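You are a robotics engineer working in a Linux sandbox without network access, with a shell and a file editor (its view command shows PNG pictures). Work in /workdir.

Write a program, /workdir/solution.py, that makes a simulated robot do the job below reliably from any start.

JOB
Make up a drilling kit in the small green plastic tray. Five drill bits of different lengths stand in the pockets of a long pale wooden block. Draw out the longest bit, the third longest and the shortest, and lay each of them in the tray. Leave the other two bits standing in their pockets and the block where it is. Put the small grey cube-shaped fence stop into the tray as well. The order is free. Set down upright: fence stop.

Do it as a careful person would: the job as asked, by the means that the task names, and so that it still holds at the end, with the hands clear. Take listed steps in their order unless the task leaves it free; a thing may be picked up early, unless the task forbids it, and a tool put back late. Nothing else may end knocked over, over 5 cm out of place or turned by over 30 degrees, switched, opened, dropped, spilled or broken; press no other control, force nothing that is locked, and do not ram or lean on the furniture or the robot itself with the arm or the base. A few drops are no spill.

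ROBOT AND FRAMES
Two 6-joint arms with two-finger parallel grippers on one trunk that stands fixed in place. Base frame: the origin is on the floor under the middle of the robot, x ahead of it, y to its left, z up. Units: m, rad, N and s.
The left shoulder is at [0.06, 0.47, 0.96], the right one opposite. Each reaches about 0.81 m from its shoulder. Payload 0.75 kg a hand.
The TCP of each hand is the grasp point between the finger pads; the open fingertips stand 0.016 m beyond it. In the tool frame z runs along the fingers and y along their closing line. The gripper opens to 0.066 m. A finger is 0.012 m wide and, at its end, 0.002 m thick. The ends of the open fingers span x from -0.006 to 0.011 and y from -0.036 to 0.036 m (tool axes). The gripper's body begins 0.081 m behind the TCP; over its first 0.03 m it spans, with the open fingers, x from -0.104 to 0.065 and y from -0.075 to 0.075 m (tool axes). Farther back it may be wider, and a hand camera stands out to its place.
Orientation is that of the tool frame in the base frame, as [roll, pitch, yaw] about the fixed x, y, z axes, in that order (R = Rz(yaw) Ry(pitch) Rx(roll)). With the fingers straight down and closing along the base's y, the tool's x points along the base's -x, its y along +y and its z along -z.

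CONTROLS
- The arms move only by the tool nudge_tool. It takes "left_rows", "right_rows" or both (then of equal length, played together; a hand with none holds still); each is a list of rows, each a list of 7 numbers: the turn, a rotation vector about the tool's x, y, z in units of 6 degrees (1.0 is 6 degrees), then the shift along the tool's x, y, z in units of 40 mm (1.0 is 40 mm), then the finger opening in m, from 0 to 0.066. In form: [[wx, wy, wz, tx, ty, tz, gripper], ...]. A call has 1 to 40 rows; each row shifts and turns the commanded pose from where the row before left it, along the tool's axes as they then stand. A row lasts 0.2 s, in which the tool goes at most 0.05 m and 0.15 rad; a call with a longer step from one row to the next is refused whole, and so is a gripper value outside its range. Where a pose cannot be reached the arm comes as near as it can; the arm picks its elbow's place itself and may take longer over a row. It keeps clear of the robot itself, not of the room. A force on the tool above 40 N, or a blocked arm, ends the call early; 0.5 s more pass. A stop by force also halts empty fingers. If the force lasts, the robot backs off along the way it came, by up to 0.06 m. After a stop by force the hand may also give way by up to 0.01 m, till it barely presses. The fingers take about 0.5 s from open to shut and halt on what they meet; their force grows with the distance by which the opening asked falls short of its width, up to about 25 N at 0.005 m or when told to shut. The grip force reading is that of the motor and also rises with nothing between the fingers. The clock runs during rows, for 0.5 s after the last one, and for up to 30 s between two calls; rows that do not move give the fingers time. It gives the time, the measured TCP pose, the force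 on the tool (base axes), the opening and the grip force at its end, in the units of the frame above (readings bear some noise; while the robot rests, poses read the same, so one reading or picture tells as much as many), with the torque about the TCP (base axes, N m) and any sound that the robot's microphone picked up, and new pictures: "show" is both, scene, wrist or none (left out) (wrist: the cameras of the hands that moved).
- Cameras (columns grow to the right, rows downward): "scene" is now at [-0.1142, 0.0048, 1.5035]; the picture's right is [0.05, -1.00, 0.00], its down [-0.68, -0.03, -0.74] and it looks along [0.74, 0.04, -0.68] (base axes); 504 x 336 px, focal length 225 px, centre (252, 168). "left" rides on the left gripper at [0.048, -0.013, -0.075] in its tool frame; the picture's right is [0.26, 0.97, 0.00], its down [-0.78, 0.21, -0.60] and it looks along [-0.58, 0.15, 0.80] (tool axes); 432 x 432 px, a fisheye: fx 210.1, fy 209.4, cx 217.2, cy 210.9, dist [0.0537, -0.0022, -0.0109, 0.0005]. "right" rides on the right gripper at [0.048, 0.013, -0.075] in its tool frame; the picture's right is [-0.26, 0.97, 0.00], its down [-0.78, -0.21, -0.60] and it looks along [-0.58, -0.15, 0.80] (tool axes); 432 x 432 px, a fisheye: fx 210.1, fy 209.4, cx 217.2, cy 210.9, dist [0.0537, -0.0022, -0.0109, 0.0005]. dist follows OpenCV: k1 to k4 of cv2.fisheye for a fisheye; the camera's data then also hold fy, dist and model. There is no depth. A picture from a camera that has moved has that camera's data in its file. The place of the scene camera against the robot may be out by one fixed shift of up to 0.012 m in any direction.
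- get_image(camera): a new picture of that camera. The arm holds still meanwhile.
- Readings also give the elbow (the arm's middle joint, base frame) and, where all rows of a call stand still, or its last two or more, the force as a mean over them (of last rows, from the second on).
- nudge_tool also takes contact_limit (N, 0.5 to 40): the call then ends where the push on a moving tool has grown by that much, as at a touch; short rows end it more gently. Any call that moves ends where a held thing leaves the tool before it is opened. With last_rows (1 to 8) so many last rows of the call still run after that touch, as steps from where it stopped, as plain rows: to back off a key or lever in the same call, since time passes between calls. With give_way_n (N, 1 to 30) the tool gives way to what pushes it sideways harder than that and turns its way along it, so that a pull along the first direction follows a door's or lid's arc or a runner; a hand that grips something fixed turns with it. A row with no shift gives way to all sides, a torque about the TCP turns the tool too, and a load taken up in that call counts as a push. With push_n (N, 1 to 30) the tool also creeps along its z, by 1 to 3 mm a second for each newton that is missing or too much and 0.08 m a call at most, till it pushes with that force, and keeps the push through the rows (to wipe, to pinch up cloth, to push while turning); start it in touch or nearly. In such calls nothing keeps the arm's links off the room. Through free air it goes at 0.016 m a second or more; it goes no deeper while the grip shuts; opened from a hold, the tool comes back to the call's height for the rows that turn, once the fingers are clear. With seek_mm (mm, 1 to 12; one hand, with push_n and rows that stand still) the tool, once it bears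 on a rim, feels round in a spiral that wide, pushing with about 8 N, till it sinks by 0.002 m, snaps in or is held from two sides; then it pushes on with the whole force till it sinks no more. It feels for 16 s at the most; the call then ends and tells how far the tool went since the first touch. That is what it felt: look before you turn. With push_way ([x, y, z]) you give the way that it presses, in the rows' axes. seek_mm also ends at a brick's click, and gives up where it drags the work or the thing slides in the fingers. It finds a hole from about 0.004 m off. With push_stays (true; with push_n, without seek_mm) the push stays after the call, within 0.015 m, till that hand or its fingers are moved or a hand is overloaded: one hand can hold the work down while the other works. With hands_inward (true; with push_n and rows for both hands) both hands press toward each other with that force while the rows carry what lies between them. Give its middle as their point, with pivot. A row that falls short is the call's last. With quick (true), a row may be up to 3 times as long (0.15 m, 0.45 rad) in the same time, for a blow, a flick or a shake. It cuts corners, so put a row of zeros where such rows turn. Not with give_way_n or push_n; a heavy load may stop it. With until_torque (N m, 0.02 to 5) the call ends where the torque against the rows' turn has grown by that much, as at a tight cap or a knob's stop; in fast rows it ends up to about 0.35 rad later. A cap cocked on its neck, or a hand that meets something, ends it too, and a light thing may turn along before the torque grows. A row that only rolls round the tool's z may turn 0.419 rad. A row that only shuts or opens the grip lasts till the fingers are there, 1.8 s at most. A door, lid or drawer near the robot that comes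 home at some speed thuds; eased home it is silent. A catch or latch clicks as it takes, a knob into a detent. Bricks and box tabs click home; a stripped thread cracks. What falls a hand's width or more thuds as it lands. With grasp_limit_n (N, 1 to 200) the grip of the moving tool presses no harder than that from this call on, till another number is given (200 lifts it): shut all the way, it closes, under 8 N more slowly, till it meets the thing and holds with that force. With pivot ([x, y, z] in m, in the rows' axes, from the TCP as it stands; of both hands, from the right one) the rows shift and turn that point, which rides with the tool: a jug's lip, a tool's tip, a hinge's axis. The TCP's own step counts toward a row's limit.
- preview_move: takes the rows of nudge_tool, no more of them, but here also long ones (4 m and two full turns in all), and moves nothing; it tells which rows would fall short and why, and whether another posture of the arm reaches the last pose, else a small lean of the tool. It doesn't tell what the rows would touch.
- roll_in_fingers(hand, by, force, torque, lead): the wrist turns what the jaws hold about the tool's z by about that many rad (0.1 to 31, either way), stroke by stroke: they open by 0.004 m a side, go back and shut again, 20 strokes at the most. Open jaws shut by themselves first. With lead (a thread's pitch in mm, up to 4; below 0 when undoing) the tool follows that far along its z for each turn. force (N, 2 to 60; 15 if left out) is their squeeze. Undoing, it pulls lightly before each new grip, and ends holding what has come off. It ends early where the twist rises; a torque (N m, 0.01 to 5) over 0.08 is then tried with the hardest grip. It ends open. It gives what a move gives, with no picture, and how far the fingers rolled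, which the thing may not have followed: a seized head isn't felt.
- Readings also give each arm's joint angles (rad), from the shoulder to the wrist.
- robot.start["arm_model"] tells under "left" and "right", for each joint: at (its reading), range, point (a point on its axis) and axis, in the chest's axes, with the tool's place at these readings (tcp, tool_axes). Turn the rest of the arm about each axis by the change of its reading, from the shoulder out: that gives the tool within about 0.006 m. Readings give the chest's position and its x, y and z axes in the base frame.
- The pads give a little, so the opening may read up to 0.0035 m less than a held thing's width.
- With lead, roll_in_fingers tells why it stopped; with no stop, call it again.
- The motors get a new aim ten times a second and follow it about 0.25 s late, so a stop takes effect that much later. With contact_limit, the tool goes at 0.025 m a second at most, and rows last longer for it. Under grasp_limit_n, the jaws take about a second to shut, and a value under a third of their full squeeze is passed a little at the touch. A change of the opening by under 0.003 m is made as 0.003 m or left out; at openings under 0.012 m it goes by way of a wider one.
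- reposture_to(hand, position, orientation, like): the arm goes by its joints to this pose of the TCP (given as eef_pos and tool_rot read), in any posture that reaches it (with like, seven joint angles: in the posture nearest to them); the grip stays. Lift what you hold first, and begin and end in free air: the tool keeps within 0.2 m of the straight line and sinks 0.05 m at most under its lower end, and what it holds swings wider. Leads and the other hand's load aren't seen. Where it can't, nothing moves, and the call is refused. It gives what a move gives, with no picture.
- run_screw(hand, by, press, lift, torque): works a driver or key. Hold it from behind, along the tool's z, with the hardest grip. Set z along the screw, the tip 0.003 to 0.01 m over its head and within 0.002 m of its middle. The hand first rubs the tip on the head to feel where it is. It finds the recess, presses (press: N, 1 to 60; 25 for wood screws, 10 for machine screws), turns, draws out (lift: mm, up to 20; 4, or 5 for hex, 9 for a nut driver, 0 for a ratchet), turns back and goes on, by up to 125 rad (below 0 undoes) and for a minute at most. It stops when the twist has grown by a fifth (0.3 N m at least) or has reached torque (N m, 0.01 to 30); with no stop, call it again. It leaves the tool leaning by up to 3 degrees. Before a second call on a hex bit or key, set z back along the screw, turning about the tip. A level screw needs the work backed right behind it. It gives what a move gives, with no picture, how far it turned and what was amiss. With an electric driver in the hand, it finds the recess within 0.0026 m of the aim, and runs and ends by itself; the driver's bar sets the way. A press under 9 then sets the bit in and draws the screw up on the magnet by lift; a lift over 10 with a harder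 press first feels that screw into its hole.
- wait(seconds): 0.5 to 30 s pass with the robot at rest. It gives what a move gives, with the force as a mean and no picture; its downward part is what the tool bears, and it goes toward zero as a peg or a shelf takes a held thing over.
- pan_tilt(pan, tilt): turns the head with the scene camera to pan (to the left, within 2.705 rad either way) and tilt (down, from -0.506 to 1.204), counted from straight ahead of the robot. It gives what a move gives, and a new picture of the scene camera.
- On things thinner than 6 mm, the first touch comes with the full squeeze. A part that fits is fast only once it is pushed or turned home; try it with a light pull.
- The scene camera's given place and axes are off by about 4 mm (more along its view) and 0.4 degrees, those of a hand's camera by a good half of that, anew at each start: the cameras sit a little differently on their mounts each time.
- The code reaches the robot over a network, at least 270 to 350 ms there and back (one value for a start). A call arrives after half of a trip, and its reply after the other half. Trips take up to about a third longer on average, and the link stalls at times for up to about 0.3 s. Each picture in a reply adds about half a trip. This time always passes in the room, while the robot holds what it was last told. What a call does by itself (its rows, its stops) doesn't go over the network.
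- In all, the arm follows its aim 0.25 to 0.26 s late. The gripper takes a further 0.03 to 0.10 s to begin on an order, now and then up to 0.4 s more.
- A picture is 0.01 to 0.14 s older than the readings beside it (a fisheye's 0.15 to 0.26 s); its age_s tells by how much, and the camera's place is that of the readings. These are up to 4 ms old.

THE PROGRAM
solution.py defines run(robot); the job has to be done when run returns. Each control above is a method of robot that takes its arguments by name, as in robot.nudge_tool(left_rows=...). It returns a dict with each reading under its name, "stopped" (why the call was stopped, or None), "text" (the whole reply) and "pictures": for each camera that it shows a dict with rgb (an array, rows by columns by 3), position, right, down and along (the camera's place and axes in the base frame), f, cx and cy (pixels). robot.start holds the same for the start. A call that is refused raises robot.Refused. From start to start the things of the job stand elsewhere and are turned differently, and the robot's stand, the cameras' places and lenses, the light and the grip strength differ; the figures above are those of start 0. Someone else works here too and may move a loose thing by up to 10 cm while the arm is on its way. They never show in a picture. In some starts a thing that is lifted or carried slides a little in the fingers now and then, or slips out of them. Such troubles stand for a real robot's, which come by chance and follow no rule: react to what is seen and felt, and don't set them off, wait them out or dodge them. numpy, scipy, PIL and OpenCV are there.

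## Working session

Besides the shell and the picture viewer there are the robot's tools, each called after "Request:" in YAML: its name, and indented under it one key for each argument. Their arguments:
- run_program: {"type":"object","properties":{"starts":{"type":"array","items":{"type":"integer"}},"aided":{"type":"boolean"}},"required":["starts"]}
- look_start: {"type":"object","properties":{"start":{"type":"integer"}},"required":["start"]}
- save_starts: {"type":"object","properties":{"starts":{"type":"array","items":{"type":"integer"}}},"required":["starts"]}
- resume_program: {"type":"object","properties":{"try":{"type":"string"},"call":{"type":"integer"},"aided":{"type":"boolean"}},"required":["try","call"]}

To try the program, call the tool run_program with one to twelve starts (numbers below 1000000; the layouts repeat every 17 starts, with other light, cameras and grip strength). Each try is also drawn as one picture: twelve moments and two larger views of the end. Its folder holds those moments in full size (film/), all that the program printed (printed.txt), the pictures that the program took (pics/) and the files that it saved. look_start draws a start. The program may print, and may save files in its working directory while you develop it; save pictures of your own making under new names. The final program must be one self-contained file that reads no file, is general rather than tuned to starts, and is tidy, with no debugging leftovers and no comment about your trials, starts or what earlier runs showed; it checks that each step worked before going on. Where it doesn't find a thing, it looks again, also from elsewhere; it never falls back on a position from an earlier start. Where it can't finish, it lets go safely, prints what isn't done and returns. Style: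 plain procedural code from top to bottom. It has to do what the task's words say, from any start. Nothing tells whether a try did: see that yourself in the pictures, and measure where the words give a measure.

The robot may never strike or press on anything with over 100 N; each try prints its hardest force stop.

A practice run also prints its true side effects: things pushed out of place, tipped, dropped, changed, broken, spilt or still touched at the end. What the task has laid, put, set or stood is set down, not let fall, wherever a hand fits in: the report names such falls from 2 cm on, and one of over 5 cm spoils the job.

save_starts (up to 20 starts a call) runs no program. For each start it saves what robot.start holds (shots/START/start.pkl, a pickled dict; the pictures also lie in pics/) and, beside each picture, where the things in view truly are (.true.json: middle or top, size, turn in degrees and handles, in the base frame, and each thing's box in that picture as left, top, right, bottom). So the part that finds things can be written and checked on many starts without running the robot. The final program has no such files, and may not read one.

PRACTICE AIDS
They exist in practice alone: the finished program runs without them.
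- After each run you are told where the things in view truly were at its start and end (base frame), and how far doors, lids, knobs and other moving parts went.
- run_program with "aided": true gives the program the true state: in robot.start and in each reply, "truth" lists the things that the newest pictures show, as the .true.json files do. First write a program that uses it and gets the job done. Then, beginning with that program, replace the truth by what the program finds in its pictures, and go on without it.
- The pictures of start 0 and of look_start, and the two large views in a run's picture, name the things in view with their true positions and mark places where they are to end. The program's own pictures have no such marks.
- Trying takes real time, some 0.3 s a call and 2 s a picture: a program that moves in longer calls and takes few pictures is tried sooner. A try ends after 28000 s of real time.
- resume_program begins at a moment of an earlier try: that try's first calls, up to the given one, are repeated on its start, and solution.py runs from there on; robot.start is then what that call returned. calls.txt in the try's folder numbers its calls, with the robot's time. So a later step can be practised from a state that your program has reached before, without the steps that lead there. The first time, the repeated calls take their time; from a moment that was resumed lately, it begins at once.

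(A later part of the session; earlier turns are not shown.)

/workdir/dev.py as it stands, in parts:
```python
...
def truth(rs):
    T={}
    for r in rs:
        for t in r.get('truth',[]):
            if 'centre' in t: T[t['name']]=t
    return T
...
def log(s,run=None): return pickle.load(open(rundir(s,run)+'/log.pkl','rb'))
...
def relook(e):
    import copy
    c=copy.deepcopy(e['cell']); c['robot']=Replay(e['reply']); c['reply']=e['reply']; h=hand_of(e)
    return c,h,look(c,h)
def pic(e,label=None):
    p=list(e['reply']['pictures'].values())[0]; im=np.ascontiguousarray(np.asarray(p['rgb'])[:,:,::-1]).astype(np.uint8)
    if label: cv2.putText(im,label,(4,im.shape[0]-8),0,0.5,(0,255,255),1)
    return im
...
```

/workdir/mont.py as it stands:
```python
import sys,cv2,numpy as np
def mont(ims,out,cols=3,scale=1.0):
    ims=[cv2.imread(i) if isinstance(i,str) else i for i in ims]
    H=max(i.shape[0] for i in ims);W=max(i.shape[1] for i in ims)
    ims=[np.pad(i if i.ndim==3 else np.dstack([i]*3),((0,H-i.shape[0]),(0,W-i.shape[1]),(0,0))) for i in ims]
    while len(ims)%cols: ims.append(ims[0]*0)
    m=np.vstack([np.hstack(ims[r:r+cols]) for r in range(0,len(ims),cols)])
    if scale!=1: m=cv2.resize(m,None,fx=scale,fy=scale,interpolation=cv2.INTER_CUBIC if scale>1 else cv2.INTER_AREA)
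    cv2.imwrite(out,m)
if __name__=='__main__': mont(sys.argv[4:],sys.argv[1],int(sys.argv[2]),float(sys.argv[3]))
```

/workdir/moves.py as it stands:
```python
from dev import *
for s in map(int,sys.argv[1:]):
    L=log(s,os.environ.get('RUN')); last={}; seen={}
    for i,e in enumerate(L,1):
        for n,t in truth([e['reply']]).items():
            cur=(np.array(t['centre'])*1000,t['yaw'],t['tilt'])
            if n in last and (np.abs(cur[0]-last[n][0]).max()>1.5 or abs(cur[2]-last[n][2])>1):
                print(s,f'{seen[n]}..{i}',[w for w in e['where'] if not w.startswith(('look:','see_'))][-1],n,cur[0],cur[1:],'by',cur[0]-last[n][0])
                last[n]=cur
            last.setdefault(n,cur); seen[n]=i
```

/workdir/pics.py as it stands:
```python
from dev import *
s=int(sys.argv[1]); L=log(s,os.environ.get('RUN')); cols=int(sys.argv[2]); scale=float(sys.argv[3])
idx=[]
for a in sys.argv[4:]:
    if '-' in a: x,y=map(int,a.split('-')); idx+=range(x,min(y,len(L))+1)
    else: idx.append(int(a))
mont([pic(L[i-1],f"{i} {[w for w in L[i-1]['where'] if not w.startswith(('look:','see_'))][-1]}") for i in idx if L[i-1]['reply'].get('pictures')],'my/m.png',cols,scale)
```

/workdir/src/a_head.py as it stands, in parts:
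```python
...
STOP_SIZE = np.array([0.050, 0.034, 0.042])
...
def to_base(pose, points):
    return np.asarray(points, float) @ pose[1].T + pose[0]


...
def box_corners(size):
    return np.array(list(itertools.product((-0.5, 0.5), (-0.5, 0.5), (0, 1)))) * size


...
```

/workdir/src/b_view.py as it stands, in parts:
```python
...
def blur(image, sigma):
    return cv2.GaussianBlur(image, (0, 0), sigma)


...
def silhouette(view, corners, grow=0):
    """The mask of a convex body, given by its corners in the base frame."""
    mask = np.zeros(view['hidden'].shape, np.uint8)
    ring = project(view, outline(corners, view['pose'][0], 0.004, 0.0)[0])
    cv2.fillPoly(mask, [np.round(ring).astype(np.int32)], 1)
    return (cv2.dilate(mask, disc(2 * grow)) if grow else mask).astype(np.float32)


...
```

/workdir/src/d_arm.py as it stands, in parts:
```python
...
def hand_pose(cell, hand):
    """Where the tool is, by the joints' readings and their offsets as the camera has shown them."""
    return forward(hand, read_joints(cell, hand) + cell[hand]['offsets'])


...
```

Request:
run_program:
  starts: [131,132,133,134,135,136,137,139,140,141,144,146]
  aided: true

```text
start 131: the program ran to its end; ended at 333 s after 147 calls; force stops 0; side effects: none; picture: runs/012_start131/film.png
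truly, at the start (base frame, m): 10 mm drill bit middle [0.467, 0.014, 0.924], turned -135.0 degrees; kit tray top [0.389, -0.134, 0.866], turned -45.0 degrees; 6 mm drill bit middle [0.509, 0.057, 0.912], turned -135.0 degrees; 4 mm drill bit middle [0.552, 0.099, 0.906], turned -135.0 degrees; fence stop middle [0.67, -0.139, 0.884], turned 126.0 degrees; kit tray middle [0.389, -0.134, 0.877], turned -45.0 degrees; 8 mm drill bit middle [0.488, 0.035, 0.918], turned -135.0 degrees; 5 mm drill bit middle [0.53, 0.078, 0.909], turned -135.0 degrees; drill bit block middle [0.509, 0.057, 0.872], turned -135.0 degrees
truly, at the end (base frame, m): 10 mm drill bit middle [0.404, -0.105, 0.87], turned 51.0 degrees; kit tray top [0.389, -0.134, 0.866], turned -45.0 degrees; 6 mm drill bit middle [0.367, -0.113, 0.869], turned 50.0 degrees; 4 mm drill bit middle [0.344, -0.133, 0.868], turned 36.0 degrees; fence stop middle [0.413, -0.184, 0.887], turned 105.0 degrees
The kit is made up.
calls 147 pictures 29

start 132: the program ran to its end; ended at 357 s after 165 calls; force stops 0; side effects: none; picture: runs/012_start132/film.png
truly, at the start (base frame, m): 10 mm drill bit middle [0.608, 0.085, 0.924], turned -135.0 degrees; kit tray top [0.53, -0.064, 0.866], turned -45.0 degrees; 6 mm drill bit middle [0.651, 0.127, 0.912], turned -135.0 degrees; 4 mm drill bit middle [0.693, 0.17, 0.906], turned -135.0 degrees; fence stop middle [0.66, -0.146, 0.884], turned 147.0 degrees; kit tray middle [0.53, -0.063, 0.877], turned -45.0 degrees; 8 mm drill bit middle [0.629, 0.106, 0.918], turned -135.0 degrees; drill bit block middle [0.651, 0.127, 0.872], turned -135.0 degrees; 5 mm drill bit middle [0.672, 0.149, 0.909], turned -135.0 degrees
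truly, at the end (base frame, m): 10 mm drill bit middle [0.545, -0.034, 0.87], turned 60.0 degrees; kit tray top [0.53, -0.065, 0.866], turned -44.0 degrees; 6 mm drill bit middle [0.513, -0.043, 0.869], turned 61.0 degrees; 4 mm drill bit middle [0.482, -0.059, 0.868], turned 53.0 degrees; fence stop middle [0.548, -0.098, 0.887], turned 107.0 degrees
The kit is made up.
calls 165 pictures 30

start 133: the program ran to its end; ended at 343 s after 144 calls; force stops 0; side effects: none; picture: runs/012_start133/film.png
truly, at the start (base frame, m): 10 mm drill bit middle [0.573, 0.05, 0.924], turned -135.0 degrees; kit tray top [0.495, -0.099, 0.866], turned -45.0 degrees; 6 mm drill bit middle [0.615, 0.092, 0.912], turned -135.0 degrees; 4 mm drill bit middle [0.658, 0.134, 0.906], turned -135.0 degrees; fence stop middle [0.614, -0.201, 0.884], turned -55.0 degrees; kit tray middle [0.495, -0.099, 0.877], turned -45.0 degrees; 8 mm drill bit middle [0.594, 0.071, 0.918], turned -135.0 degrees; drill bit block middle [0.615, 0.092, 0.872], turned -135.0 degrees; 5 mm drill bit middle [0.636, 0.113, 0.909], turned -135.0 degrees
truly, at the end (base frame, m): 10 mm drill bit middle [0.509, -0.067, 0.87], turned 50.0 degrees; kit tray top [0.495, -0.099, 0.866], turned -45.0 degrees; 6 mm drill bit middle [0.474, -0.075, 0.869], turned 50.0 degrees; 4 mm drill bit middle [0.448, -0.091, 0.868], turned 46.0 degrees; fence stop middle [0.514, -0.145, 0.887], turned -70.0 degrees
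The kit is made up.
calls 144 pictures 29

start 134: the program ran to its end; ended at 327 s after 141 calls; force stops 0; side effects: none; picture: runs/012_start134/film.png
truly, at the start (base frame, m): 10 mm drill bit middle [0.502, 0.12, 0.924], turned -135.0 degrees; kit tray top [0.424, -0.028, 0.866], turned -45.0 degrees; 6 mm drill bit middle [0.544, 0.163, 0.912], turned -135.0 degrees; 4 mm drill bit middle [0.587, 0.205, 0.906], turned -135.0 degrees; fence stop middle [0.575, -0.131, 0.884], turned 154.0 degrees; 8 mm drill bit middle [0.523, 0.141, 0.918], turned -135.0 degrees; kit tray middle [0.424, -0.028, 0.877], turned -45.0 degrees; 5 mm drill bit middle [0.566, 0.184, 0.909], turned -135.0 degrees; drill bit block middle [0.544, 0.163, 0.872], turned -135.0 degrees
truly, at the end (base frame, m): 10 mm drill bit middle [0.438, 0.005, 0.87], turned 54.0 degrees; kit tray top [0.424, -0.028, 0.866], turned -45.0 degrees; 6 mm drill bit middle [0.4, -0.007, 0.869], turned 45.0 degrees; 4 mm drill bit middle [0.376, -0.031, 0.868], turned 24.0 degrees; fence stop middle [0.45, -0.073, 0.887], turned -161.0 degrees
The kit is made up.
calls 141 pictures 29

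start 135: the program ran to its end; ended at 366 s after 168 calls; force stops 0; side effects: none; picture: runs/012_start135/film.png
truly, at the start (base frame, m): 10 mm drill bit middle [0.573, 0.05, 0.924], turned -135.0 degrees; kit tray top [0.495, -0.099, 0.866], turned -45.0 degrees; 6 mm drill bit middle [0.615, 0.092, 0.912], turned -135.0 degrees; 4 mm drill bit middle [0.658, 0.134, 0.906], turned -135.0 degrees; fence stop middle [0.635, -0.158, 0.884], turned -47.0 degrees; kit tray middle [0.495, -0.099, 0.877], turned -45.0 degrees; 8 mm drill bit middle [0.594, 0.071, 0.918], turned -135.0 degrees; drill bit block middle [0.615, 0.092, 0.872], turned -135.0 degrees; 5 mm drill bit middle [0.636, 0.113, 0.909], turned -135.0 degrees
truly, at the end (base frame, m): 10 mm drill bit middle [0.51, -0.065, 0.87], turned 50.0 degrees; kit tray top [0.495, -0.099, 0.866], turned -45.0 degrees; 6 mm drill bit middle [0.474, -0.074, 0.869], turned 45.0 degrees; 4 mm drill bit middle [0.452, -0.087, 0.868], turned 49.0 degrees; fence stop middle [0.635, -0.158, 0.884], turned -47.0 degrees
Trying again: the fence stop is no longer where it was.
Trying again: something is in the way of the right hand.
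Trying again: something is in the way of the right hand.
Trying again: something is in the way of the right hand.
Trying again: something is in the way of the right hand.
Trying again: something is in the way of the right hand.
Trying again: something is in the way of the right hand.
Trying again: something is in the way of the right hand.
Trying again: something is in the way of the right hand.
Not done: the fence stop is not known to stand in the tray.
calls 168 pictures 33

start 136: the program ran to its end; ended at 378 s after 170 calls; force stops 0; side effects: none; picture: runs/012_start136/film.png
truly, at the start (base frame, m): 10 mm drill bit middle [0.502, 0.05, 0.924], turned -135.0 degrees; kit tray top [0.424, -0.099, 0.866], turned -45.0 degrees; 6 mm drill bit middle [0.544, 0.092, 0.912], turned -135.0 degrees; 4 mm drill bit middle [0.587, 0.134, 0.906], turned -135.0 degrees; fence stop middle [0.711, -0.197, 0.884], turned 57.0 degrees; kit tray middle [0.424, -0.099, 0.877], turned -45.0 degrees; 8 mm drill bit middle [0.523, 0.071, 0.918], turned -135.0 degrees; 5 mm drill bit middle [0.566, 0.113, 0.909], turned -135.0 degrees; drill bit block middle [0.544, 0.092, 0.872], turned -135.0 degrees
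truly, at the end (base frame, m): 10 mm drill bit middle [0.439, -0.066, 0.87], turned 50.0 degrees; kit tray top [0.424, -0.099, 0.866], turned -45.0 degrees; 6 mm drill bit middle [0.406, -0.075, 0.869], turned 44.0 degrees; 4 mm drill bit middle [0.386, -0.094, 0.869], turned 44.0 degrees; fence stop middle [0.443, -0.154, 0.887], turned 33.0 degrees
The kit is made up.
calls 170 pictures 33

start 137: the program ran to its end; ended at 309 s after 141 calls; force stops 0; side effects: none; picture: runs/012_start137/film.png
truly, at the start (base frame, m): 10 mm drill bit middle [0.502, 0.05, 0.924], turned -135.0 degrees; kit tray top [0.424, -0.099, 0.866], turned -45.0 degrees; 6 mm drill bit middle [0.544, 0.092, 0.912], turned -135.0 degrees; 4 mm drill bit middle [0.587, 0.134, 0.906], turned -135.0 degrees; fence stop middle [0.555, -0.269, 0.884], turned 45.0 degrees; kit tray middle [0.424, -0.099, 0.877], turned -45.0 degrees; 8 mm drill bit middle [0.523, 0.071, 0.918], turned -135.0 degrees; drill bit block middle [0.544, 0.092, 0.872], turned -135.0 degrees; 5 mm drill bit middle [0.566, 0.113, 0.909], turned -135.0 degrees
truly, at the end (base frame, m): 10 mm drill bit middle [0.436, -0.07, 0.87], turned 50.0 degrees; kit tray top [0.424, -0.099, 0.866], turned -45.0 degrees; 6 mm drill bit middle [0.403, -0.071, 0.869], turned 59.0 degrees; 4 mm drill bit middle [0.386, -0.099, 0.869], turned 19.0 degrees; fence stop middle [0.435, -0.14, 0.887], turned 17.0 degrees
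The kit is made up.
calls 141 pictures 29

start 139: the program ran to its end; ended at 328 s after 147 calls; force stops 0; side effects: none; picture: runs/012_start139/film.png
truly, at the start (base frame, m): 10 mm drill bit middle [0.502, 0.12, 0.924], turned -135.0 degrees; kit tray top [0.424, -0.028, 0.866], turned -45.0 degrees; 6 mm drill bit middle [0.544, 0.163, 0.912], turned -135.0 degrees; 4 mm drill bit middle [0.587, 0.205, 0.906], turned -135.0 degrees; fence stop middle [0.53, -0.159, 0.884], turned -6.0 degrees; kit tray middle [0.424, -0.028, 0.877], turned -45.0 degrees; 8 mm drill bit middle [0.523, 0.141, 0.918], turned -135.0 degrees; 5 mm drill bit middle [0.566, 0.184, 0.909], turned -135.0 degrees; drill bit block middle [0.544, 0.163, 0.872], turned -135.0 degrees
truly, at the end (base frame, m): 10 mm drill bit middle [0.441, 0.003, 0.87], turned 50.0 degrees; kit tray top [0.426, -0.026, 0.866], turned -46.0 degrees; 6 mm drill bit middle [0.407, -0.001, 0.869], turned 51.0 degrees; 4 mm drill bit middle [0.387, -0.027, 0.869], turned 24.0 degrees; fence stop middle [0.443, -0.082, 0.887], turned 32.0 degrees
The kit is made up.
calls 147 pictures 29

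start 140: the program ran to its end; ended at 1123 s after 567 calls; force stops 0; side effects: none; picture: runs/012_start140/film.png
truly, at the start (base frame, m): 10 mm drill bit middle [0.573, 0.12, 0.924], turned -135.0 degrees; kit tray top [0.495, -0.028, 0.866], turned -45.0 degrees; 6 mm drill bit middle [0.615, 0.163, 0.912], turned -135.0 degrees; 4 mm drill bit middle [0.658, 0.205, 0.906], turned -135.0 degrees; fence stop middle [0.582, -0.165, 0.884], turned -3.0 degrees; kit tray middle [0.495, -0.028, 0.877], turned -45.0 degrees; 8 mm drill bit middle [0.594, 0.142, 0.918], turned -135.0 degrees; drill bit block middle [0.615, 0.163, 0.872], turned -135.0 degrees; 5 mm drill bit middle [0.636, 0.184, 0.909], turned -135.0 degrees
truly, at the end (base frame, m): 10 mm drill bit middle [0.51, 0.006, 0.87], turned 54.0 degrees; kit tray top [0.495, -0.028, 0.866], turned -45.0 degrees; 6 mm drill bit middle [0.478, -0.01, 0.869], turned 49.0 degrees; 4 mm drill bit middle [0.451, -0.022, 0.868], turned 48.0 degrees; fence stop middle [0.544, -0.204, 0.884], turned -2.0 degrees
Trying again: the fence stop is not to be found.
Trying again: the fence stop is no longer where it was.
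Trying again: the fence stop is no longer where it was.
Trying again: the fence stop is no longer where it was.
Trying again: the fence stop is not to be found.
Trying again: the fence stop is no longer where it was.
Not done: the fence stop is not known to stand in the tray.
calls 567 pictures 125

start 141: the program ran to its end; ended at 336 s after 142 calls; force stops 0; side effects: none; picture: runs/012_start141/film.png
truly, at the start (base frame, m): 10 mm drill bit middle [0.502, 0.05, 0.924], turned -135.0 degrees; kit tray top [0.424, -0.099, 0.866], turned -45.0 degrees; 4 mm drill bit middle [0.587, 0.134, 0.906], turned -135.0 degrees; fence stop middle [0.583, -0.305, 0.884], turned -53.0 degrees; kit tray middle [0.424, -0.099, 0.877], turned -45.0 degrees; 8 mm drill bit middle [0.523, 0.071, 0.918], turned -135.0 degrees; drill bit block middle [0.544, 0.092, 0.872], turned -135.0 degrees
truly, at the end (base frame, m): 10 mm drill bit middle [0.44, -0.067, 0.87], turned 50.0 degrees; kit tray top [0.424, -0.099, 0.866], turned -45.0 degrees; 6 mm drill bit middle [0.403, -0.077, 0.869], turned 44.0 degrees; 4 mm drill bit middle [0.385, -0.092, 0.868], turned 41.0 degrees; fence stop middle [0.441, -0.148, 0.887], turned -72.0 degrees
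The kit is made up.
calls 142 pictures 29

start 144: the program ran to its end; ended at 448 s after 197 calls; force stops 0; side effects: none; picture: runs/012_start144/film.png
truly, at the start (base frame, m): 10 mm drill bit middle [0.537, 0.014, 0.924], turned -135.0 degrees; kit tray top [0.46, -0.134, 0.866], turned -45.0 degrees; 6 mm drill bit middle [0.58, 0.057, 0.912], turned -135.0 degrees; 4 mm drill bit middle [0.622, 0.099, 0.906], turned -135.0 degrees; fence stop middle [0.658, -0.178, 0.884], turned -105.0 degrees; 8 mm drill bit middle [0.559, 0.035, 0.918], turned -135.0 degrees; kit tray middle [0.459, -0.134, 0.877], turned -45.0 degrees; 5 mm drill bit middle [0.601, 0.078, 0.909], turned -135.0 degrees; drill bit block middle [0.58, 0.057, 0.872], turned -135.0 degrees
truly, at the end (base frame, m): 10 mm drill bit middle [0.48, -0.107, 0.87], turned 49.0 degrees; kit tray top [0.46, -0.133, 0.866], turned -46.0 degrees; 6 mm drill bit middle [0.441, -0.109, 0.869], turned 46.0 degrees; 4 mm drill bit middle [0.416, -0.122, 0.868], turned 40.0 degrees; fence stop middle [0.483, -0.184, 0.887], turned -151.0 degrees
Trying again: the fingers have missed their grip.
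Trying again: the fingers have missed their grip.
The kit is made up.
calls 197 pictures 39

start 146: the program ran to its end; ended at 315 s after 141 calls; force stops 0; side effects: none; picture: runs/012_start146/film.png
truly, at the start (base frame, m): 10 mm drill bit middle [0.573, 0.05, 0.924], turned -135.0 degrees; kit tray top [0.495, -0.099, 0.866], turned -45.0 degrees; 6 mm drill bit middle [0.615, 0.092, 0.912], turned -135.0 degrees; 4 mm drill bit middle [0.658, 0.134, 0.906], turned -135.0 degrees; fence stop middle [0.593, -0.247, 0.884], turned -11.0 degrees; kit tray middle [0.495, -0.099, 0.877], turned -45.0 degrees; 8 mm drill bit middle [0.594, 0.071, 0.918], turned -135.0 degrees; drill bit block middle [0.615, 0.092, 0.872], turned -135.0 degrees; 5 mm drill bit middle [0.636, 0.113, 0.909], turned -135.0 degrees
truly, at the end (base frame, m): 10 mm drill bit middle [0.508, -0.069, 0.87], turned 50.0 degrees; kit tray top [0.496, -0.097, 0.866], turned -46.0 degrees; 6 mm drill bit middle [0.473, -0.076, 0.869], turned 50.0 degrees; 4 mm drill bit middle [0.447, -0.092, 0.868], turned 43.0 degrees; fence stop middle [0.514, -0.15, 0.887], turned 19.0 degrees
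The kit is made up.
calls 141 pictures 29
```

```bash
cd /workdir && python3 show.py 135 14 50 | cut -c1-250; python3 pics.py 135 4 1 14-50
```

```text
14 find_tray:892>look_at>look g66  fit_tray[495.6 -98.1 858.9]-46,[1.4 0. ] level_by[499.2 -95.9 861.3]-45,[0.3 0.2] (225, 0.99)
15 rise:747>move_to>travel g66  miss[ 0.2 -1.1  1.4] 
16 look_at:883>go_over>swing_to g66   
17 look_at:883>go_over>travel g66  miss[ 1.9 -0.1  2.3] 
18 find_stop:987>look_at>set_gap g66   
19 find_stop:987>look_at>look g66  fit_stop[ 644.2 -154.   860.8]-47,[0. 0.] fit_tray[500.5 -99.3 862.5]-45,[0.7 0.8] plan_stop_grip (156, 0.94)
20 pick_stop:1035>move_to>travel g66  miss[-1.2  1.6 -3. ] 
21 pick_stop:1035>move_to>travel g66  miss[-0.8  2.  -1.9] 
22 pick_stop:1035>move_to>travel g66  miss[ 0.4  0.  -1.5] 
23 put_stop:1056>pick_stop>look g66  fit_stop None (105, 0.63)
24 rise:747>move_to>travel g66  miss[ 1.5 -2.4 -2.9] 
25 look_at:883>go_over>swing_to g66   
26 look_at:883>go_over>travel g66  miss[-1.4  0.2 -0.9] 
27 find_stop:987>look_at>set_gap g66   
28 find_stop:987>look_at>look g66  fit_stop[ 644.6 -153.9  861.3]-47,[0. 0.] fit_tray[502.  -97.5 862.1]-45,[1.7 1.8] plan_stop_grip (150, 0.9)
29 pick_stop:1035>move_to>travel g66  miss[-1.7  0.3 -0.5] 
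30 put_stop:1056>pick_stop>look g66  fit_stop[ 636.8 -160.7  850.6]-45,[0. 0.] (112, 0.67)
31 pick_stop:1035>move_to>travel g66  miss[ 0.9  1.8 -6.1] 
32 pick_stop:1035>move_to>travel g66  miss[-0.2  1.5 -0.8] 
33 put_stop:1056>pick_stop>look g66  fit_stop[ 663.2 -175.4  842.2]-130,[0. 0.] (120, 0.72)
34 pick_stop:1035>move_to>travel g66  miss[-156.6 -112.2  -35.3] 
35 rise:747>move_to>travel g66  miss[ 24.6  -1.  -11.6] 
36 rise:747>move_to>travel g66  miss[10.4 -4.4 -4.4] 
37 look_at:883>go_over>swing_to g66   
38 look_at:883>go_over>travel g66  miss[-1.3  0.3 -0.4] 
39 find_stop:987>look_at>set_gap g66   
40 find_stop:987>look_at>look g66  fit_stop[ 645.3 -155.   862.5]133,[0. 0.] fit_tray[502.4 -98.7 864.5]-44,[2.3 1.8] plan_stop_grip (158, 0.95)
41 pick_stop:1035>move_to>travel g66  miss[-0.7  1.  -2. ] 
42 pick_stop:1035>move_to>travel g66  miss[-0.3 -0.3 -0. ] 
43 put_stop:1056>pick_stop>look g66  fit_stop[ 636.7 -160.8  851. ]135,[0. 0.] (110, 0.66)
44 pick_stop:1035>move_to>travel g66  miss[-0.9  2.4 -9. ] 
45 pick_stop:1035>move_to>travel g66  miss[-0.4 -0.3 -0.9] 
46 put_stop:1056>pick_stop>look g66  fit_stop[ 662.2 -174.9  843.7]50,[0. 0.] (122, 0.73)
47 pick_stop:1035>move_to>travel g66  miss[-158.4 -109.6  -37.2] 
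48 rise:747>move_to>travel g66  miss[ 37.1   4.7 -29.2] 
49 rise:747>move_to>travel g66  miss[ -0.5   0.4 -29.8] 
50 rise:747>move_to>travel g66  miss[ -1.7  -0.  -32. ] 
```

View /workdir/my/m.png

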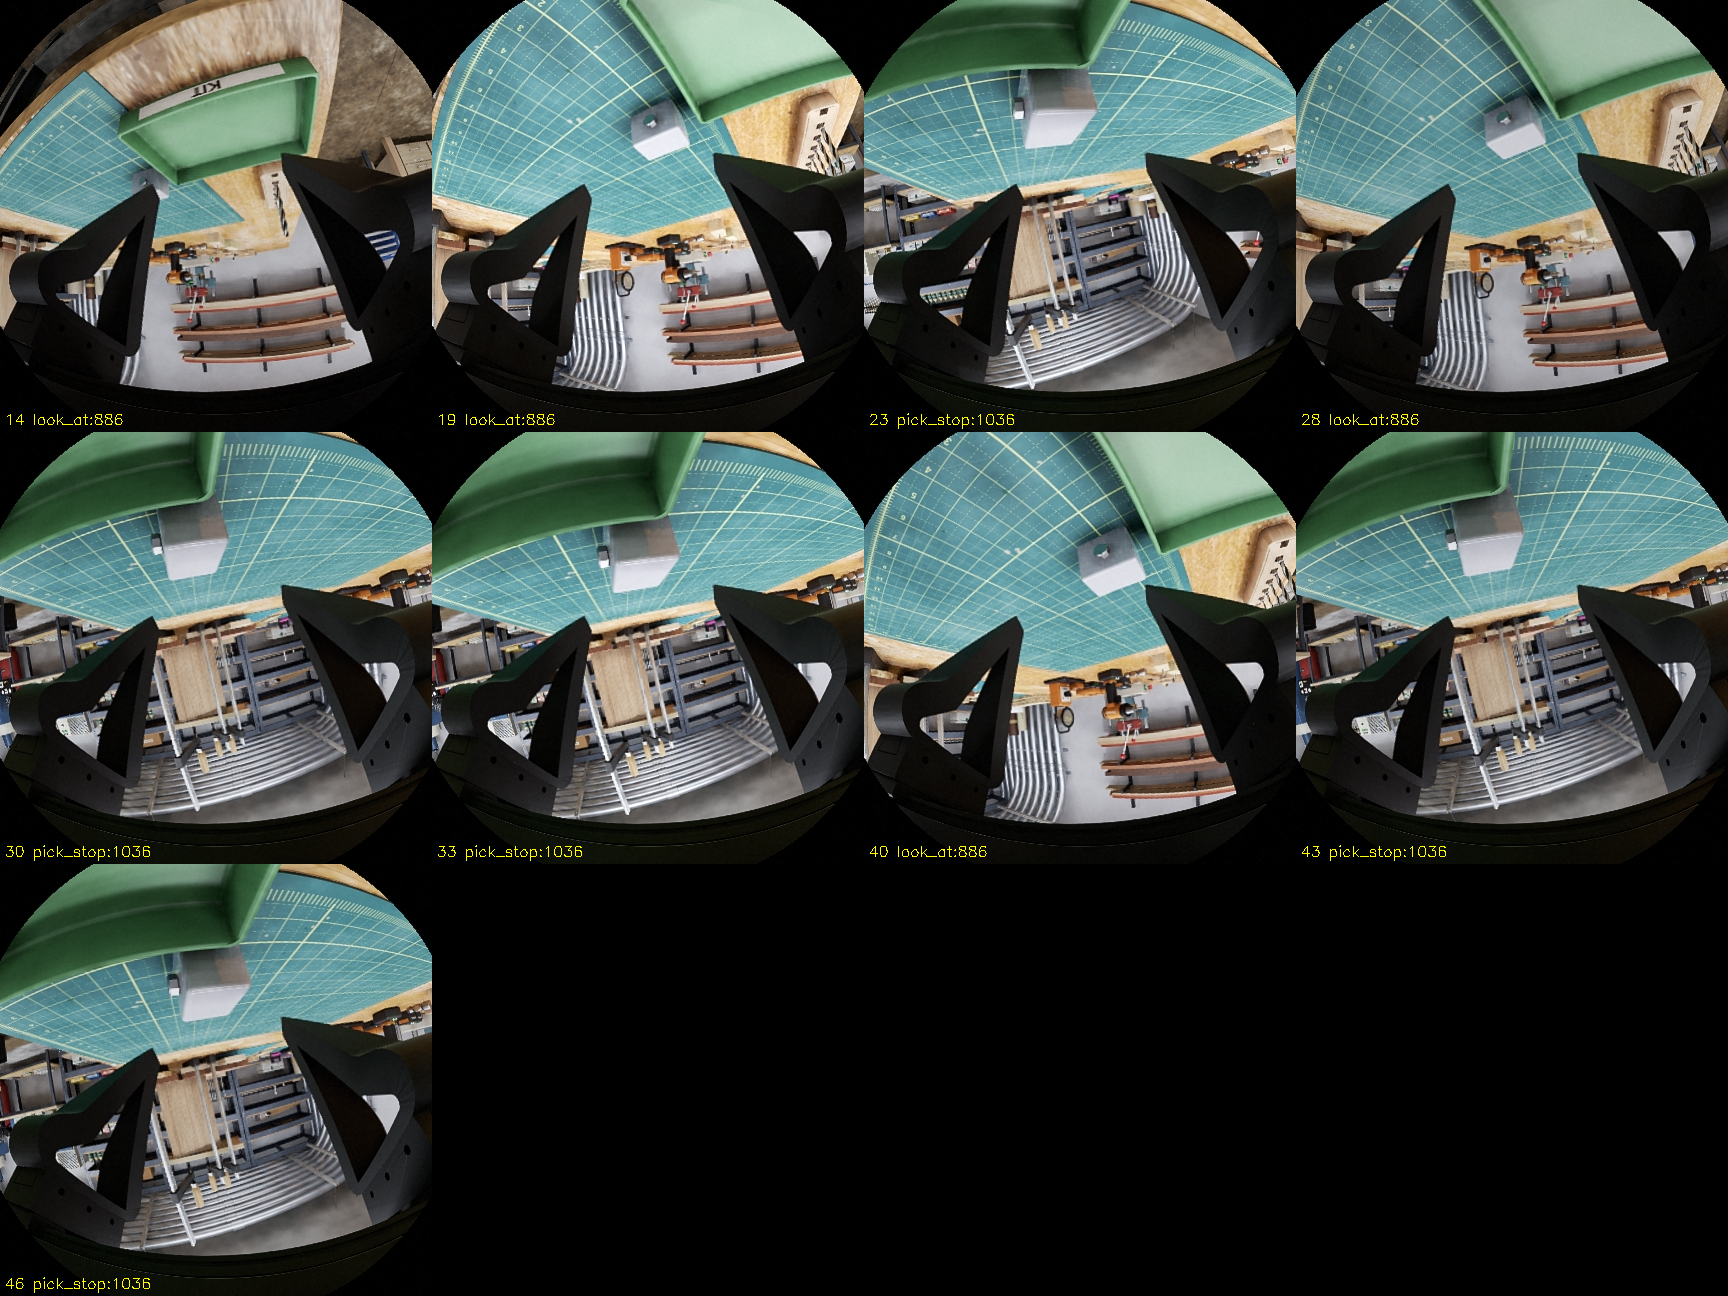

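```bash
cd /workdir && python3 show.py 140 14 480 | grep fit_stop | cut -c1-200 | head -40; python3 - <<'EOF'
import sys; sys.path.insert(0,'/workdir')
from dev import *
L=log(140); I=[i for i,e in enumerate(L,1) if any(n[0]=='fit_stop' for n in e['notes'])]
J=[i for i in I if any(n[0]=='fit_stop' and n[1] is not None for n in L[i-1]['notes'])]
sel=I[:3]+J[:2]+[I[I.index(J[0])+1],I[I.index(J[1])+1]]
mont([pic(L[i-1],str(i)) for i in sel]+[pic(L[2])],'my/m.png',4,1)
EOF
```

```text
19 find_stop:987>look_at>look g66  fit_stop None (157, 0.95)
30 find_stop:987>look_at>look g66  fit_stop None (84, 0.51)
42 find_stop:987>look_at>look g66  fit_stop None (160, 0.96)
53 find_stop:987>look_at>look g66  fit_stop None (80, 0.48)
65 find_stop:987>look_at>look g66  fit_stop None (162, 0.98)
76 find_stop:987>look_at>look g66  fit_stop None (83, 0.5)
88 find_stop:987>look_at>look g66  fit_stop None (159, 0.96)
99 find_stop:987>look_at>look g66  fit_stop None (85, 0.51)
111 find_stop:987>look_at>look g66  fit_stop[ 599.8 -158.8  860.3]-4,[0. 0.] fit_tray[516.2 -23.6 862.2]-46,[-0.7 -0.4] plan_stop_grip (157, 0.95)
113 put_stop:1056>pick_stop>look g66  fit_stop None (48, 0.29)
118 find_stop:987>look_at>look g66  fit_stop None (129, 0.78)
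125 find_stop:987>look_at>look g66  fit_stop None (159, 0.96)
136 find_stop:987>look_at>look g66  fit_stop None (85, 0.51)
148 find_stop:987>look_at>look g66  fit_stop None (153, 0.92)
159 find_stop:987>look_at>look g66  fit_stop None (83, 0.5)
171 find_stop:987>look_at>look g66  fit_stop None (157, 0.95)
182 find_stop:987>look_at>look g66  fit_stop None (83, 0.5)
194 find_stop:987>look_at>look g66  fit_stop[ 560.5 -198.4  862. ]-4,[0. 0.] fit_tray[520.1 -23.2 864.2]-45,[-0.7 -0.8] plan_stop_grip (155, 0.93)
196 put_stop:1056>pick_stop>look g66  fit_stop None (132, 0.8)
201 find_stop:987>look_at>look g66  fit_stop None (160, 0.96)
208 find_stop:987>look_at>look g66  fit_stop None (155, 0.93)
219 find_stop:987>look_at>look g66  fit_stop None (84, 0.51)
231 find_stop:987>look_at>look g66  fit_stop None (158, 0.95)
242 find_stop:987>look_at>look g66  fit_stop None (82, 0.49)
254 find_stop:987>look_at>look g66  fit_stop None (156, 0.94)
265 find_stop:987>look_at>look g66  fit_stop None (84, 0.51)
277 find_stop:987>look_at>look g66  fit_stop[ 559.7 -198.4  862.5]-3,[0. 0.] fit_tray[518.1 -24.2 865.2]-46,[-0.6 -0.4] plan_stop_grip (150, 0.9)
280 put_stop:1056>pick_stop>look g66  fit_stop None (129, 0.78)
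285 find_stop:987>look_at>look g66  fit_stop None (162, 0.98)
292 find_stop:987>look_at>look g66  fit_stop None (155, 0.93)
303 find_stop:987>look_at>look g66  fit_stop None (81, 0.49)
315 find_stop:987>look_at>look g66  fit_stop None (152, 0.92)
326 find_stop:987>look_at>look g66  fit_stop None (85, 0.51)
338 find_stop:987>look_at>look g66  fit_stop None (153, 0.92)
349 find_stop:987>look_at>look g66  fit_stop None (85, 0.51)
361 find_stop:987>look_at>look g66  fit_stop None (160, 0.96)
372 find_stop:987>look_at>look g66  fit_stop None (91, 0.55)
383 find_stop:987>look_at>look g66  fit_stop None (162, 0.98)
390 find_stop:987>look_at>look g66  fit_stop None (158, 0.95)
401 find_stop:987>look_at>look g66  fit_stop None (81, 0.49)
```

View /workdir/my/m.png

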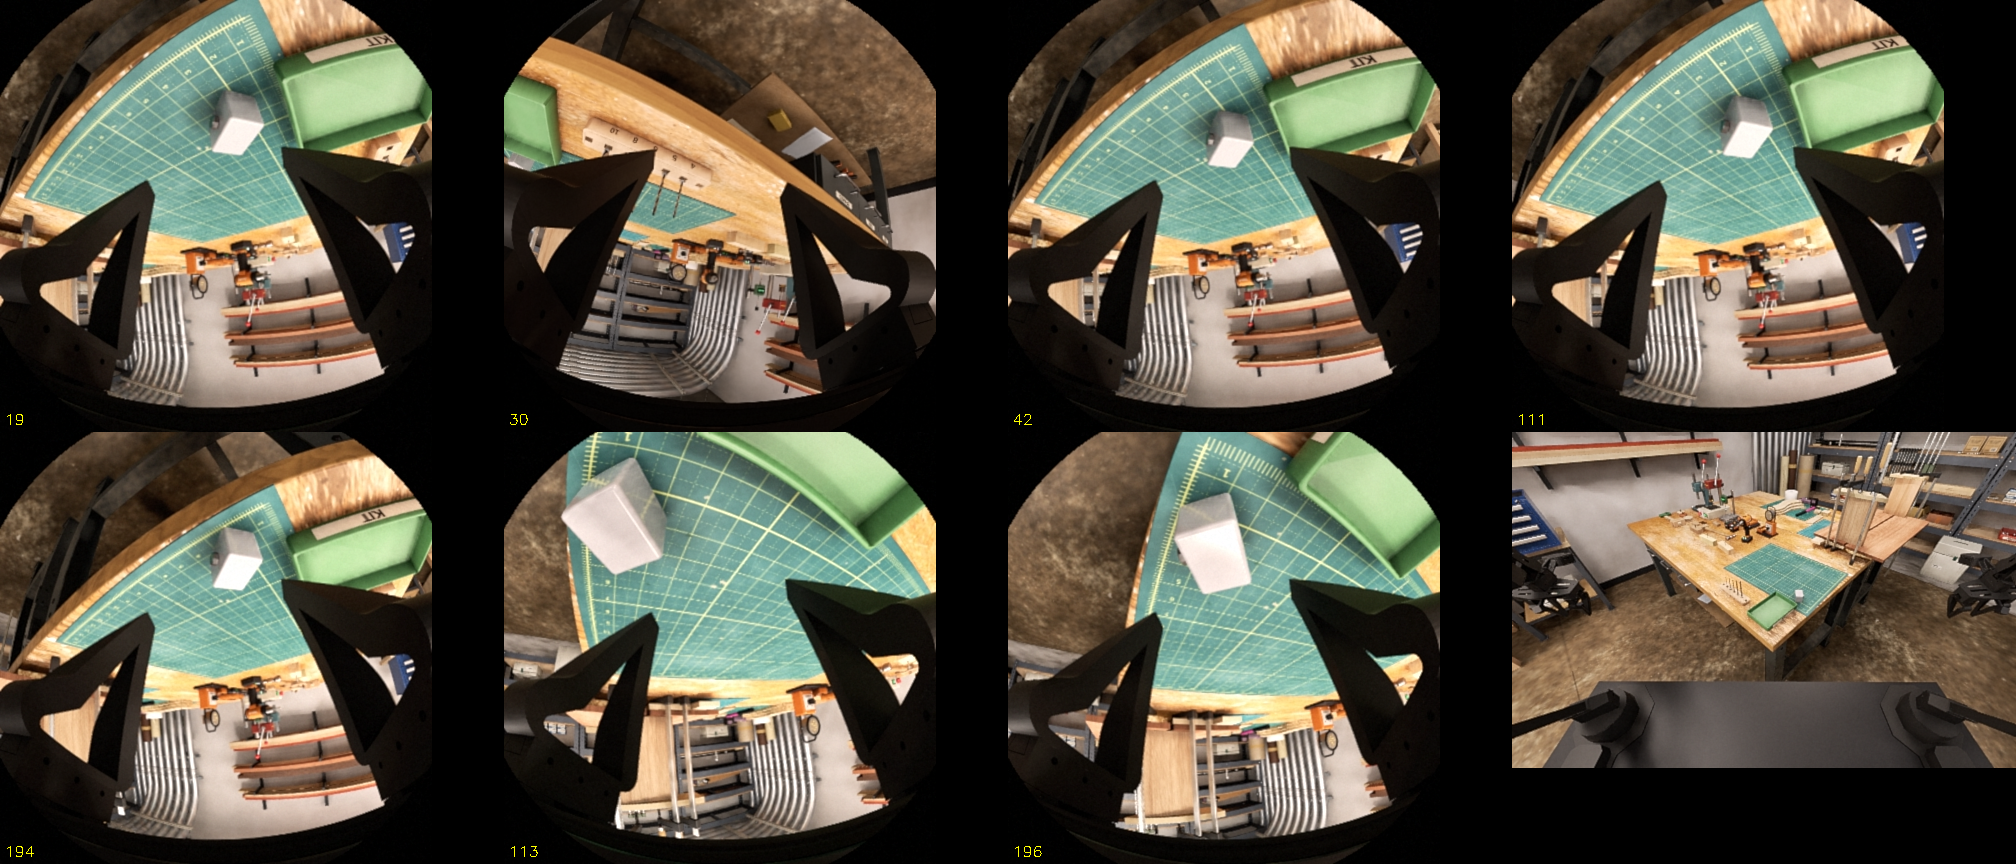

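```bash
cd /workdir && cat > t42.py <<'EOF'
from dev import *
out=[]
for d in sorted(glob.glob('runs/00[7-9]_start*')+glob.glob('runs/0[1-9]?_start*')):
    if not os.path.exists(d+'/log.pkl'): continue
    s=int(d.split('start')[1]); L=pickle.load(open(d+'/log.pkl','rb')); n=0
    for i,e in enumerate(L,1):
        N={n[0]:n[1] for n in e['notes']}
        if 'fit_stop' in N:
            n+=1
            if n>9 and not (s==140 and i in (111,113,118,194,196)): continue
            c,h,v=relook(e); T=truth([e['reply']]).get('fence stop')
            w='find' if 'find_stop' in str(e['where']) else 'pick'
            out.append(dict(s=s,i=i,w=w,v=v,guess=c['stop'],old=N['fit_stop'],T=T,h=h,tray=c['tray'],tool=hand_pose(c,h),raw=e['reply']['pictures'][h]))
pickle.dump(out,open('my/stopviews.pkl','wb')); print(len(out))
EOF
python3 t42.py; cat > t43.py <<'EOF'
from dev import *
np.set_printoptions(precision=2)
V=pickle.load(open('my/stopviews.pkl','rb'))
def cast(rgb):
    small=cv2.blur(rgb,(5,5))[::3,::3].reshape(-1,3); small=small[(small.min(1)>70)&(small.max(1)<245)]
    tints=np.log(small/small[:,1:2]); c=np.zeros(3)
    for width in (.12,.1,.08,.06,.06,.05,.05):
        w=np.exp(-((tints-c)**2).sum(1)/(2*width**2)); c=w@tints/w.sum()
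    return c
R={}
for o in V:
    if o['old'] is None: continue
    v=o['v']; cs=box_corners(STOP_SIZE*[.7,.7,1]); top=(silhouette(v,to_base(o['old'],cs[cs[:,2]>0]))>0)&(v['hidden']==0)
    if not top.any(): continue
    m=np.median(v['rgb'][top],0); t=np.log(m/m[1]); c=cast(v['rgb']); R.setdefault(o['s'],[]).append([*t[[0,2]],*c[[0,2]],m[1]/100])
A=np.vstack([np.array(x) for x in R.values()])
for s,x in R.items():
    x=np.array(x); print(s,len(x),'top',x[:,:2].mean(0),'cast',x[:,2:4].mean(0),'+-',x[:,2:4].std(0),'after',(x[:,:2]-x[:,2:4]).mean(0),'g',x[:,4].mean().round(2))
print(A[:,:2].mean(0),A[:,:2].std(0),(A[:,:2]-A[:,2:4]).mean(0),(A[:,:2]-A[:,2:4]).std(0),np.abs(A[:,:2]-A[:,2:4]).max(0))
EOF
python3 t43.py
```

```text
134
102 7 top [-0.02  0.03] cast [0.   0.02] +- [0.01 0.01] after [-0.02  0.01] g 2.39
104 2 top [-0.06  0.02] cast [-0.05 -0.02] +- [0.   0.01] after [-0.01  0.04] g 2.16
115 3 top [-0.02 -0.01] cast [-0.01 -0.04] +- [0. 0.] after [-0.01  0.03] g 2.14
118 5 top [-0.02  0.03] cast [-0.02  0.06] +- [0.01 0.01] after [ 0.   -0.03] g 2.45
119 4 top [-0.02  0.01] cast [-0.03 -0.02] +- [0.01 0.01] after [0.01 0.03] g 2.52
120 3 top [ 0.02 -0.  ] cast [ 0.02 -0.03] +- [0. 0.] after [0.   0.03] g 2.29
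121 4 top [ 0.04 -0.01] cast [ 0.05 -0.03] +- [0.01 0.01] after [-0.01  0.03] g 2.2
122 2 top [0.01 0.02] cast [0.01 0.  ] +- [0. 0.] after [0.   0.02] g 2.24
123 6 top [0.01 0.  ] cast [ 0.02 -0.03] +- [0.02 0.02] after [-0.01  0.03] g 2.11
125 4 top [0.01 0.02] cast [0.03 0.  ] +- [0.01 0.01] after [-0.01  0.02] g 2.08
126 5 top [0.01 0.  ] cast [ 0.02 -0.04] +- [0.01 0.01] after [-0.01  0.04] g 2.42
128 4 top [0.   0.01] cast [ 0.03 -0.03] +- [0.03 0.05] after [-0.02  0.05] g 2.07
129 4 top [0.01 0.01] cast [ 0.01 -0.01] +- [0.01 0.01] after [-0.01  0.02] g 2.27
130 4 top [-0.01 -0.01] cast [ 0.01 -0.04] +- [0.01 0.01] after [-0.02  0.03] g 2.28
131 3 top [-0.04  0.06] cast [-0.04  0.04] +- [0.01 0.01] after [0.   0.02] g 2.25
132 4 top [-0.01  0.03] cast [ 0.03 -0.03] +- [0.05 0.07] after [-0.04  0.05] g 2.32
133 3 top [ 0.04 -0.  ] cast [ 0.04 -0.03] +- [0.01 0.01] after [-0.    0.03] g 2.23
134 3 top [0.   0.02] cast [ 0.02 -0.02] +- [0. 0.] after [-0.02  0.04] g 2.43
135 7 top [-0.01  0.04] cast [0.   0.02] +- [0.   0.01] after [-0.01  0.01] g 2.15
136 4 top [0.01 0.  ] cast [ 0.04 -0.01] +- [0.01 0.01] after [-0.03  0.01] g 2.48
137 3 top [0.   0.01] cast [ 0.01 -0.02] +- [0.01 0.01] after [-0.01  0.03] g 2.16
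139 3 top [0.01 0.01] cast [ 0.01 -0.  ] +- [0.01 0.01] after [-0.01  0.01] g 2.41
140 2 top [ 0.01 -0.02] cast [ 0.1  -0.08] +- [0. 0.] after [-0.09  0.06] g 2.53
141 3 top [0.01 0.01] cast [ 0.02 -0.01] +- [0.01 0.01] after [-0.01  0.02] g 2.05
144 4 top [-0.01  0.01] cast [ 0.01 -0.03] +- [0. 0.] after [-0.01  0.04] g 2.22
146 3 top [-0.01  0.02] cast [ 0.01 -0.02] +- [0.01 0.01] after [-0.02  0.03] g 2.22
[-0.    0.01] [0.02 0.02] [-0.01  0.02] [0.02 0.03] [0.11 0.17]
```

```bash
cd /workdir && python3 show.py 144 14 200 | grep -n "set_gap\|fit_stop" | grep -v "look_at>set_gap\|find_block" | cut -c1-160 | head -24; python3 moves.py 144 139 146 132 137 134 | grep -i "tray \|4 mm" | cut -c1-170
```

```text
6:19 find_stop:987>look_at>look g66  fit_stop[ 667.8 -172.5  860.6]73,[0. 0.] plan_stop_grip (166, 1.0)
11:24 put_stop:1056>pick_stop>look g66  fit_stop[ 661.1 -173.6  858.2]73,[0. 0.] (157, 0.95)
14:27 put_stop:1056>pick_stop>look g66  fit_stop[ 661.3 -174.3  858.4]73,[0. 0.] (152, 0.92)
17:30 pick_stop:1044>grasp>set_gap g41   
24:37 put_down:960>release>set_gap g51   
30:43 find_stop:987>look_at>look g66  fit_stop[ 489.7 -181.1  861.2]29,[0. 0.] fit_tray[ 461.1 -127.8  860.4]-46,[0.5 0.8] (183, 0.88)
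42:55 put_bit:1171>draw_bit>set_gap g20   
55:68 draw_bit:1150>grasp>set_gap g8   
66:79 put_down:960>release>set_gap g20   
78:91 put_bit:1171>draw_bit>set_gap g20   
86:99 draw_bit:1150>grasp>set_gap g2   
94:107 put_down:960>release>set_gap g14   
106:119 put_bit:1171>draw_bit>set_gap g20   
118:131 draw_bit:1150>grasp>set_gap g0   
119:132 draw_bit:1150>grasp>set_gap g20   
125:138 put_bit:1171>draw_bit>set_gap g20   
137:150 draw_bit:1150>grasp>set_gap g1   
138:151 draw_bit:1150>grasp>set_gap g20   
144:157 put_bit:1171>draw_bit>set_gap g20   
162:175 draw_bit:1150>grasp>set_gap g1   
172:185 put_down:960>release>set_gap g13   
144 130..131 set_gap:760 4 mm drill bit [618. 103. 906.] (-135.0, 9) by [-4.  4.  0.]
144 149..150 set_gap:760 4 mm drill bit [619. 105. 906.] (-121.0, 7) by [1. 2. 0.]
144 150..151 set_gap:760 4 mm drill bit [622. 100. 906.] (-121.0, 0) by [ 3. -5.  0.]
144 175..176 travel:724 4 mm drill bit [619. 102. 917.] (-118.0, 0) by [-3.  2. 11.]
144 176..177 travel:724 4 mm drill bit [620. 102. 934.] (-118.0, 1) by [ 1.  0. 17.]
144 177..178 travel:724 4 mm drill bit [531. -25. 957.] (-116.0, 2) by [ -89. -127.   23.]
144 178..179 travel:724 4 mm drill bit [527. -25. 970.] (-116.0, 2) by [-4.  0. 13.]
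144 179..180 travel:724 4 mm drill bit [ 416. -117.  948.] (45.0, 81) by [-111.  -92.  -22.]
144 182..183 travel:724 4 mm drill bit [ 417. -122.  888.] (45.0, 82) by [  1.  -5. -60.]
144 183..184 travel:724 4 mm drill bit [ 416. -125.  881.] (44.0, 82) by [-1. -3. -7.]
144 184..185 set_gap:760 4 mm drill bit [ 416. -122.  868.] (40.0, 93) by [  0.   3. -13.]
139 104..105 set_gap:760 kit tray [426. -26. 877.] (-46.0, 1) by [2. 2. 0.]
139 125..126 set_gap:760 4 mm drill bit [588. 206. 906.] (-135.0, 2) by [1. 1. 0.]
139 126..127 travel:724 4 mm drill bit [589. 209. 930.] (-135.0, 2) by [ 1.  3. 24.]
139 127..128 travel:724 4 mm drill bit [496.  74. 968.] (-135.0, 1) by [ -93. -135.   38.]
139 128..129 travel:724 4 mm drill bit [389. -23. 938.] (24.0, 82) by [-107.  -97.  -30.]
139 130..131 travel:724 4 mm drill bit [386. -27. 890.] (24.0, 84) by [ -3.  -4. -48.]
139 131..132 travel:724 4 mm drill bit [385. -27. 884.] (23.0, 83) by [-1.  0. -6.]
139 132..133 travel:724 4 mm drill bit [388. -27. 886.] (24.0, 84) by [3. 0. 2.]
139 133..134 travel:724 4 mm drill bit [388. -27. 881.] (24.0, 84) by [ 0.  0. -5.]
139 134..135 set_gap:760 4 mm drill bit [387. -27. 869.] (24.0, 93) by [ -1.   0. -12.]
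146 96..97 set_gap:760 kit tray [496. -97. 877.] (-46.0, 1) by [1. 2. 0.]
146 120..121 travel:724 4 mm drill bit [657. 135. 921.] (-135.0, 1) by [-1.  1. 15.]
146 121..122 travel:724 4 mm drill bit [657. 137. 934.] (-135.0, 1) by [ 0.  2. 13.]
146 122..123 travel:724 4 mm drill bit [560.   7. 960.] (-135.0, 1) by [ -97. -130.   26.]
146 123..124 travel:724 4 mm drill bit [561.   6. 970.] (-135.0, 1) by [ 1. -1. 10.]
146 124..125 travel:724 4 mm drill bit [448. -91. 946.] (43.0, 85) by [-113.  -97.  -24.]
146 126..127 travel:724 4 mm drill bit [448. -93. 886.] (43.0, 85) by [  0.  -2. -60.]
146 127..128 travel:724 4 mm drill bit [448. -93. 877.] (43.0, 84) by [ 0.  0. -9.]
146 128..129 set_gap:760 4 mm drill bit [447. -92. 868.] (43.0, 93) by [-1.  1. -9.]
132 81..82 set_gap:760 kit tray [530. -65. 877.] (-44.0, 1) by [ 0. -2.  0.]
132 142..143 travel:724 4 mm drill bit [692. 170. 922.] (-135.0, 1) by [-1.  0. 16.]
132 143..144 travel:724 4 mm drill bit [693. 170. 934.] (-135.0, 0) by [ 1.  0. 12.]
132 144..145 travel:724 4 mm drill bit [597.  42. 964.] (-130.0, 1) by [ -96. -128.   30.]
132 145..146 travel:724 4 mm drill bit [596.  41. 973.] (-130.0, 1) by [-1. -1.  9.]
132 146..147 travel:724 4 mm drill bit [485. -57. 941.] (58.0, 84) by [-111.  -98.  -32.]
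132 148..149 travel:724 4 mm drill bit [485. -58. 884.] (58.0, 83) by [  0.  -1. -57.]
132 149..150 travel:724 4 mm drill bit [483. -57. 880.] (58.0, 82) by [-2.  1. -4.]
132 150..151 travel:724 4 mm drill bit [483. -58. 882.] (59.0, 79) by [ 0. -1.  2.]
132 151..152 travel:724 4 mm drill bit [484. -59. 877.] (59.0, 80) by [ 1. -1. -5.]
132 152..153 set_gap:760 4 mm drill bit [482. -59. 868.] (53.0, 93) by [-2.  0. -9.]
137 118..119 travel:724 4 mm drill bit [585. 135. 928.] (-135.0, 1) by [-2.  1. 22.]
137 119..120 travel:724 4 mm drill bit [586. 134. 934.] (-135.0, 1) by [ 1. -1.  6.]
137 120..121 travel:724 4 mm drill bit [485.   6. 967.] (-136.0, 0) by [-101. -128.   33.]
137 121..122 travel:724 4 mm drill bit [ 385. -102.  938.] (18.0, 85) by [-100. -108.  -29.]
137 123..124 travel:724 4 mm drill bit [ 385. -102.  890.] (19.0, 86) by [  0.   0. -48.]
137 124..125 travel:724 4 mm drill bit [ 385. -100.  887.] (19.0, 85) by [ 0.  2. -3.]
137 125..126 travel:724 4 mm drill bit [385. -99. 884.] (19.0, 85) by [ 0.  1. -3.]
137 126..127 travel:724 4 mm drill bit [385. -99. 886.] (19.0, 85) by [0. 0. 2.]
137 128..129 set_gap:760 4 mm drill bit [386. -99. 869.] (19.0, 93) by [  1.   0. -17.]
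134 119..120 travel:724 4 mm drill bit [587. 204. 931.] (-135.0, 0) by [ 0. -1. 25.]
134 120..121 travel:724 4 mm drill bit [491.  76. 973.] (-135.0, 1) by [ -96. -128.   42.]
134 121..122 travel:724 4 mm drill bit [376. -32. 934.] (24.0, 83) by [-115. -108.  -39.]
134 123..124 travel:724 4 mm drill bit [379. -33. 886.] (24.0, 84) by [  3.  -1. -48.]
134 124..125 travel:724 4 mm drill bit [378. -30. 882.] (25.0, 84) by [-1.  3. -4.]
134 125..126 travel:724 4 mm drill bit [378. -31. 884.] (25.0, 84) by [ 0. -1.  2.]
134 126..127 travel:724 4 mm drill bit [375. -32. 888.] (24.0, 84) by [-3. -1.  4.]
134 127..128 travel:724 4 mm drill bit [377. -32. 880.] (24.0, 84) by [ 2.  0. -8.]
134 128..129 set_gap:760 4 mm drill bit [376. -31. 868.] (24.0, 93) by [ -1.   1. -12.]
```

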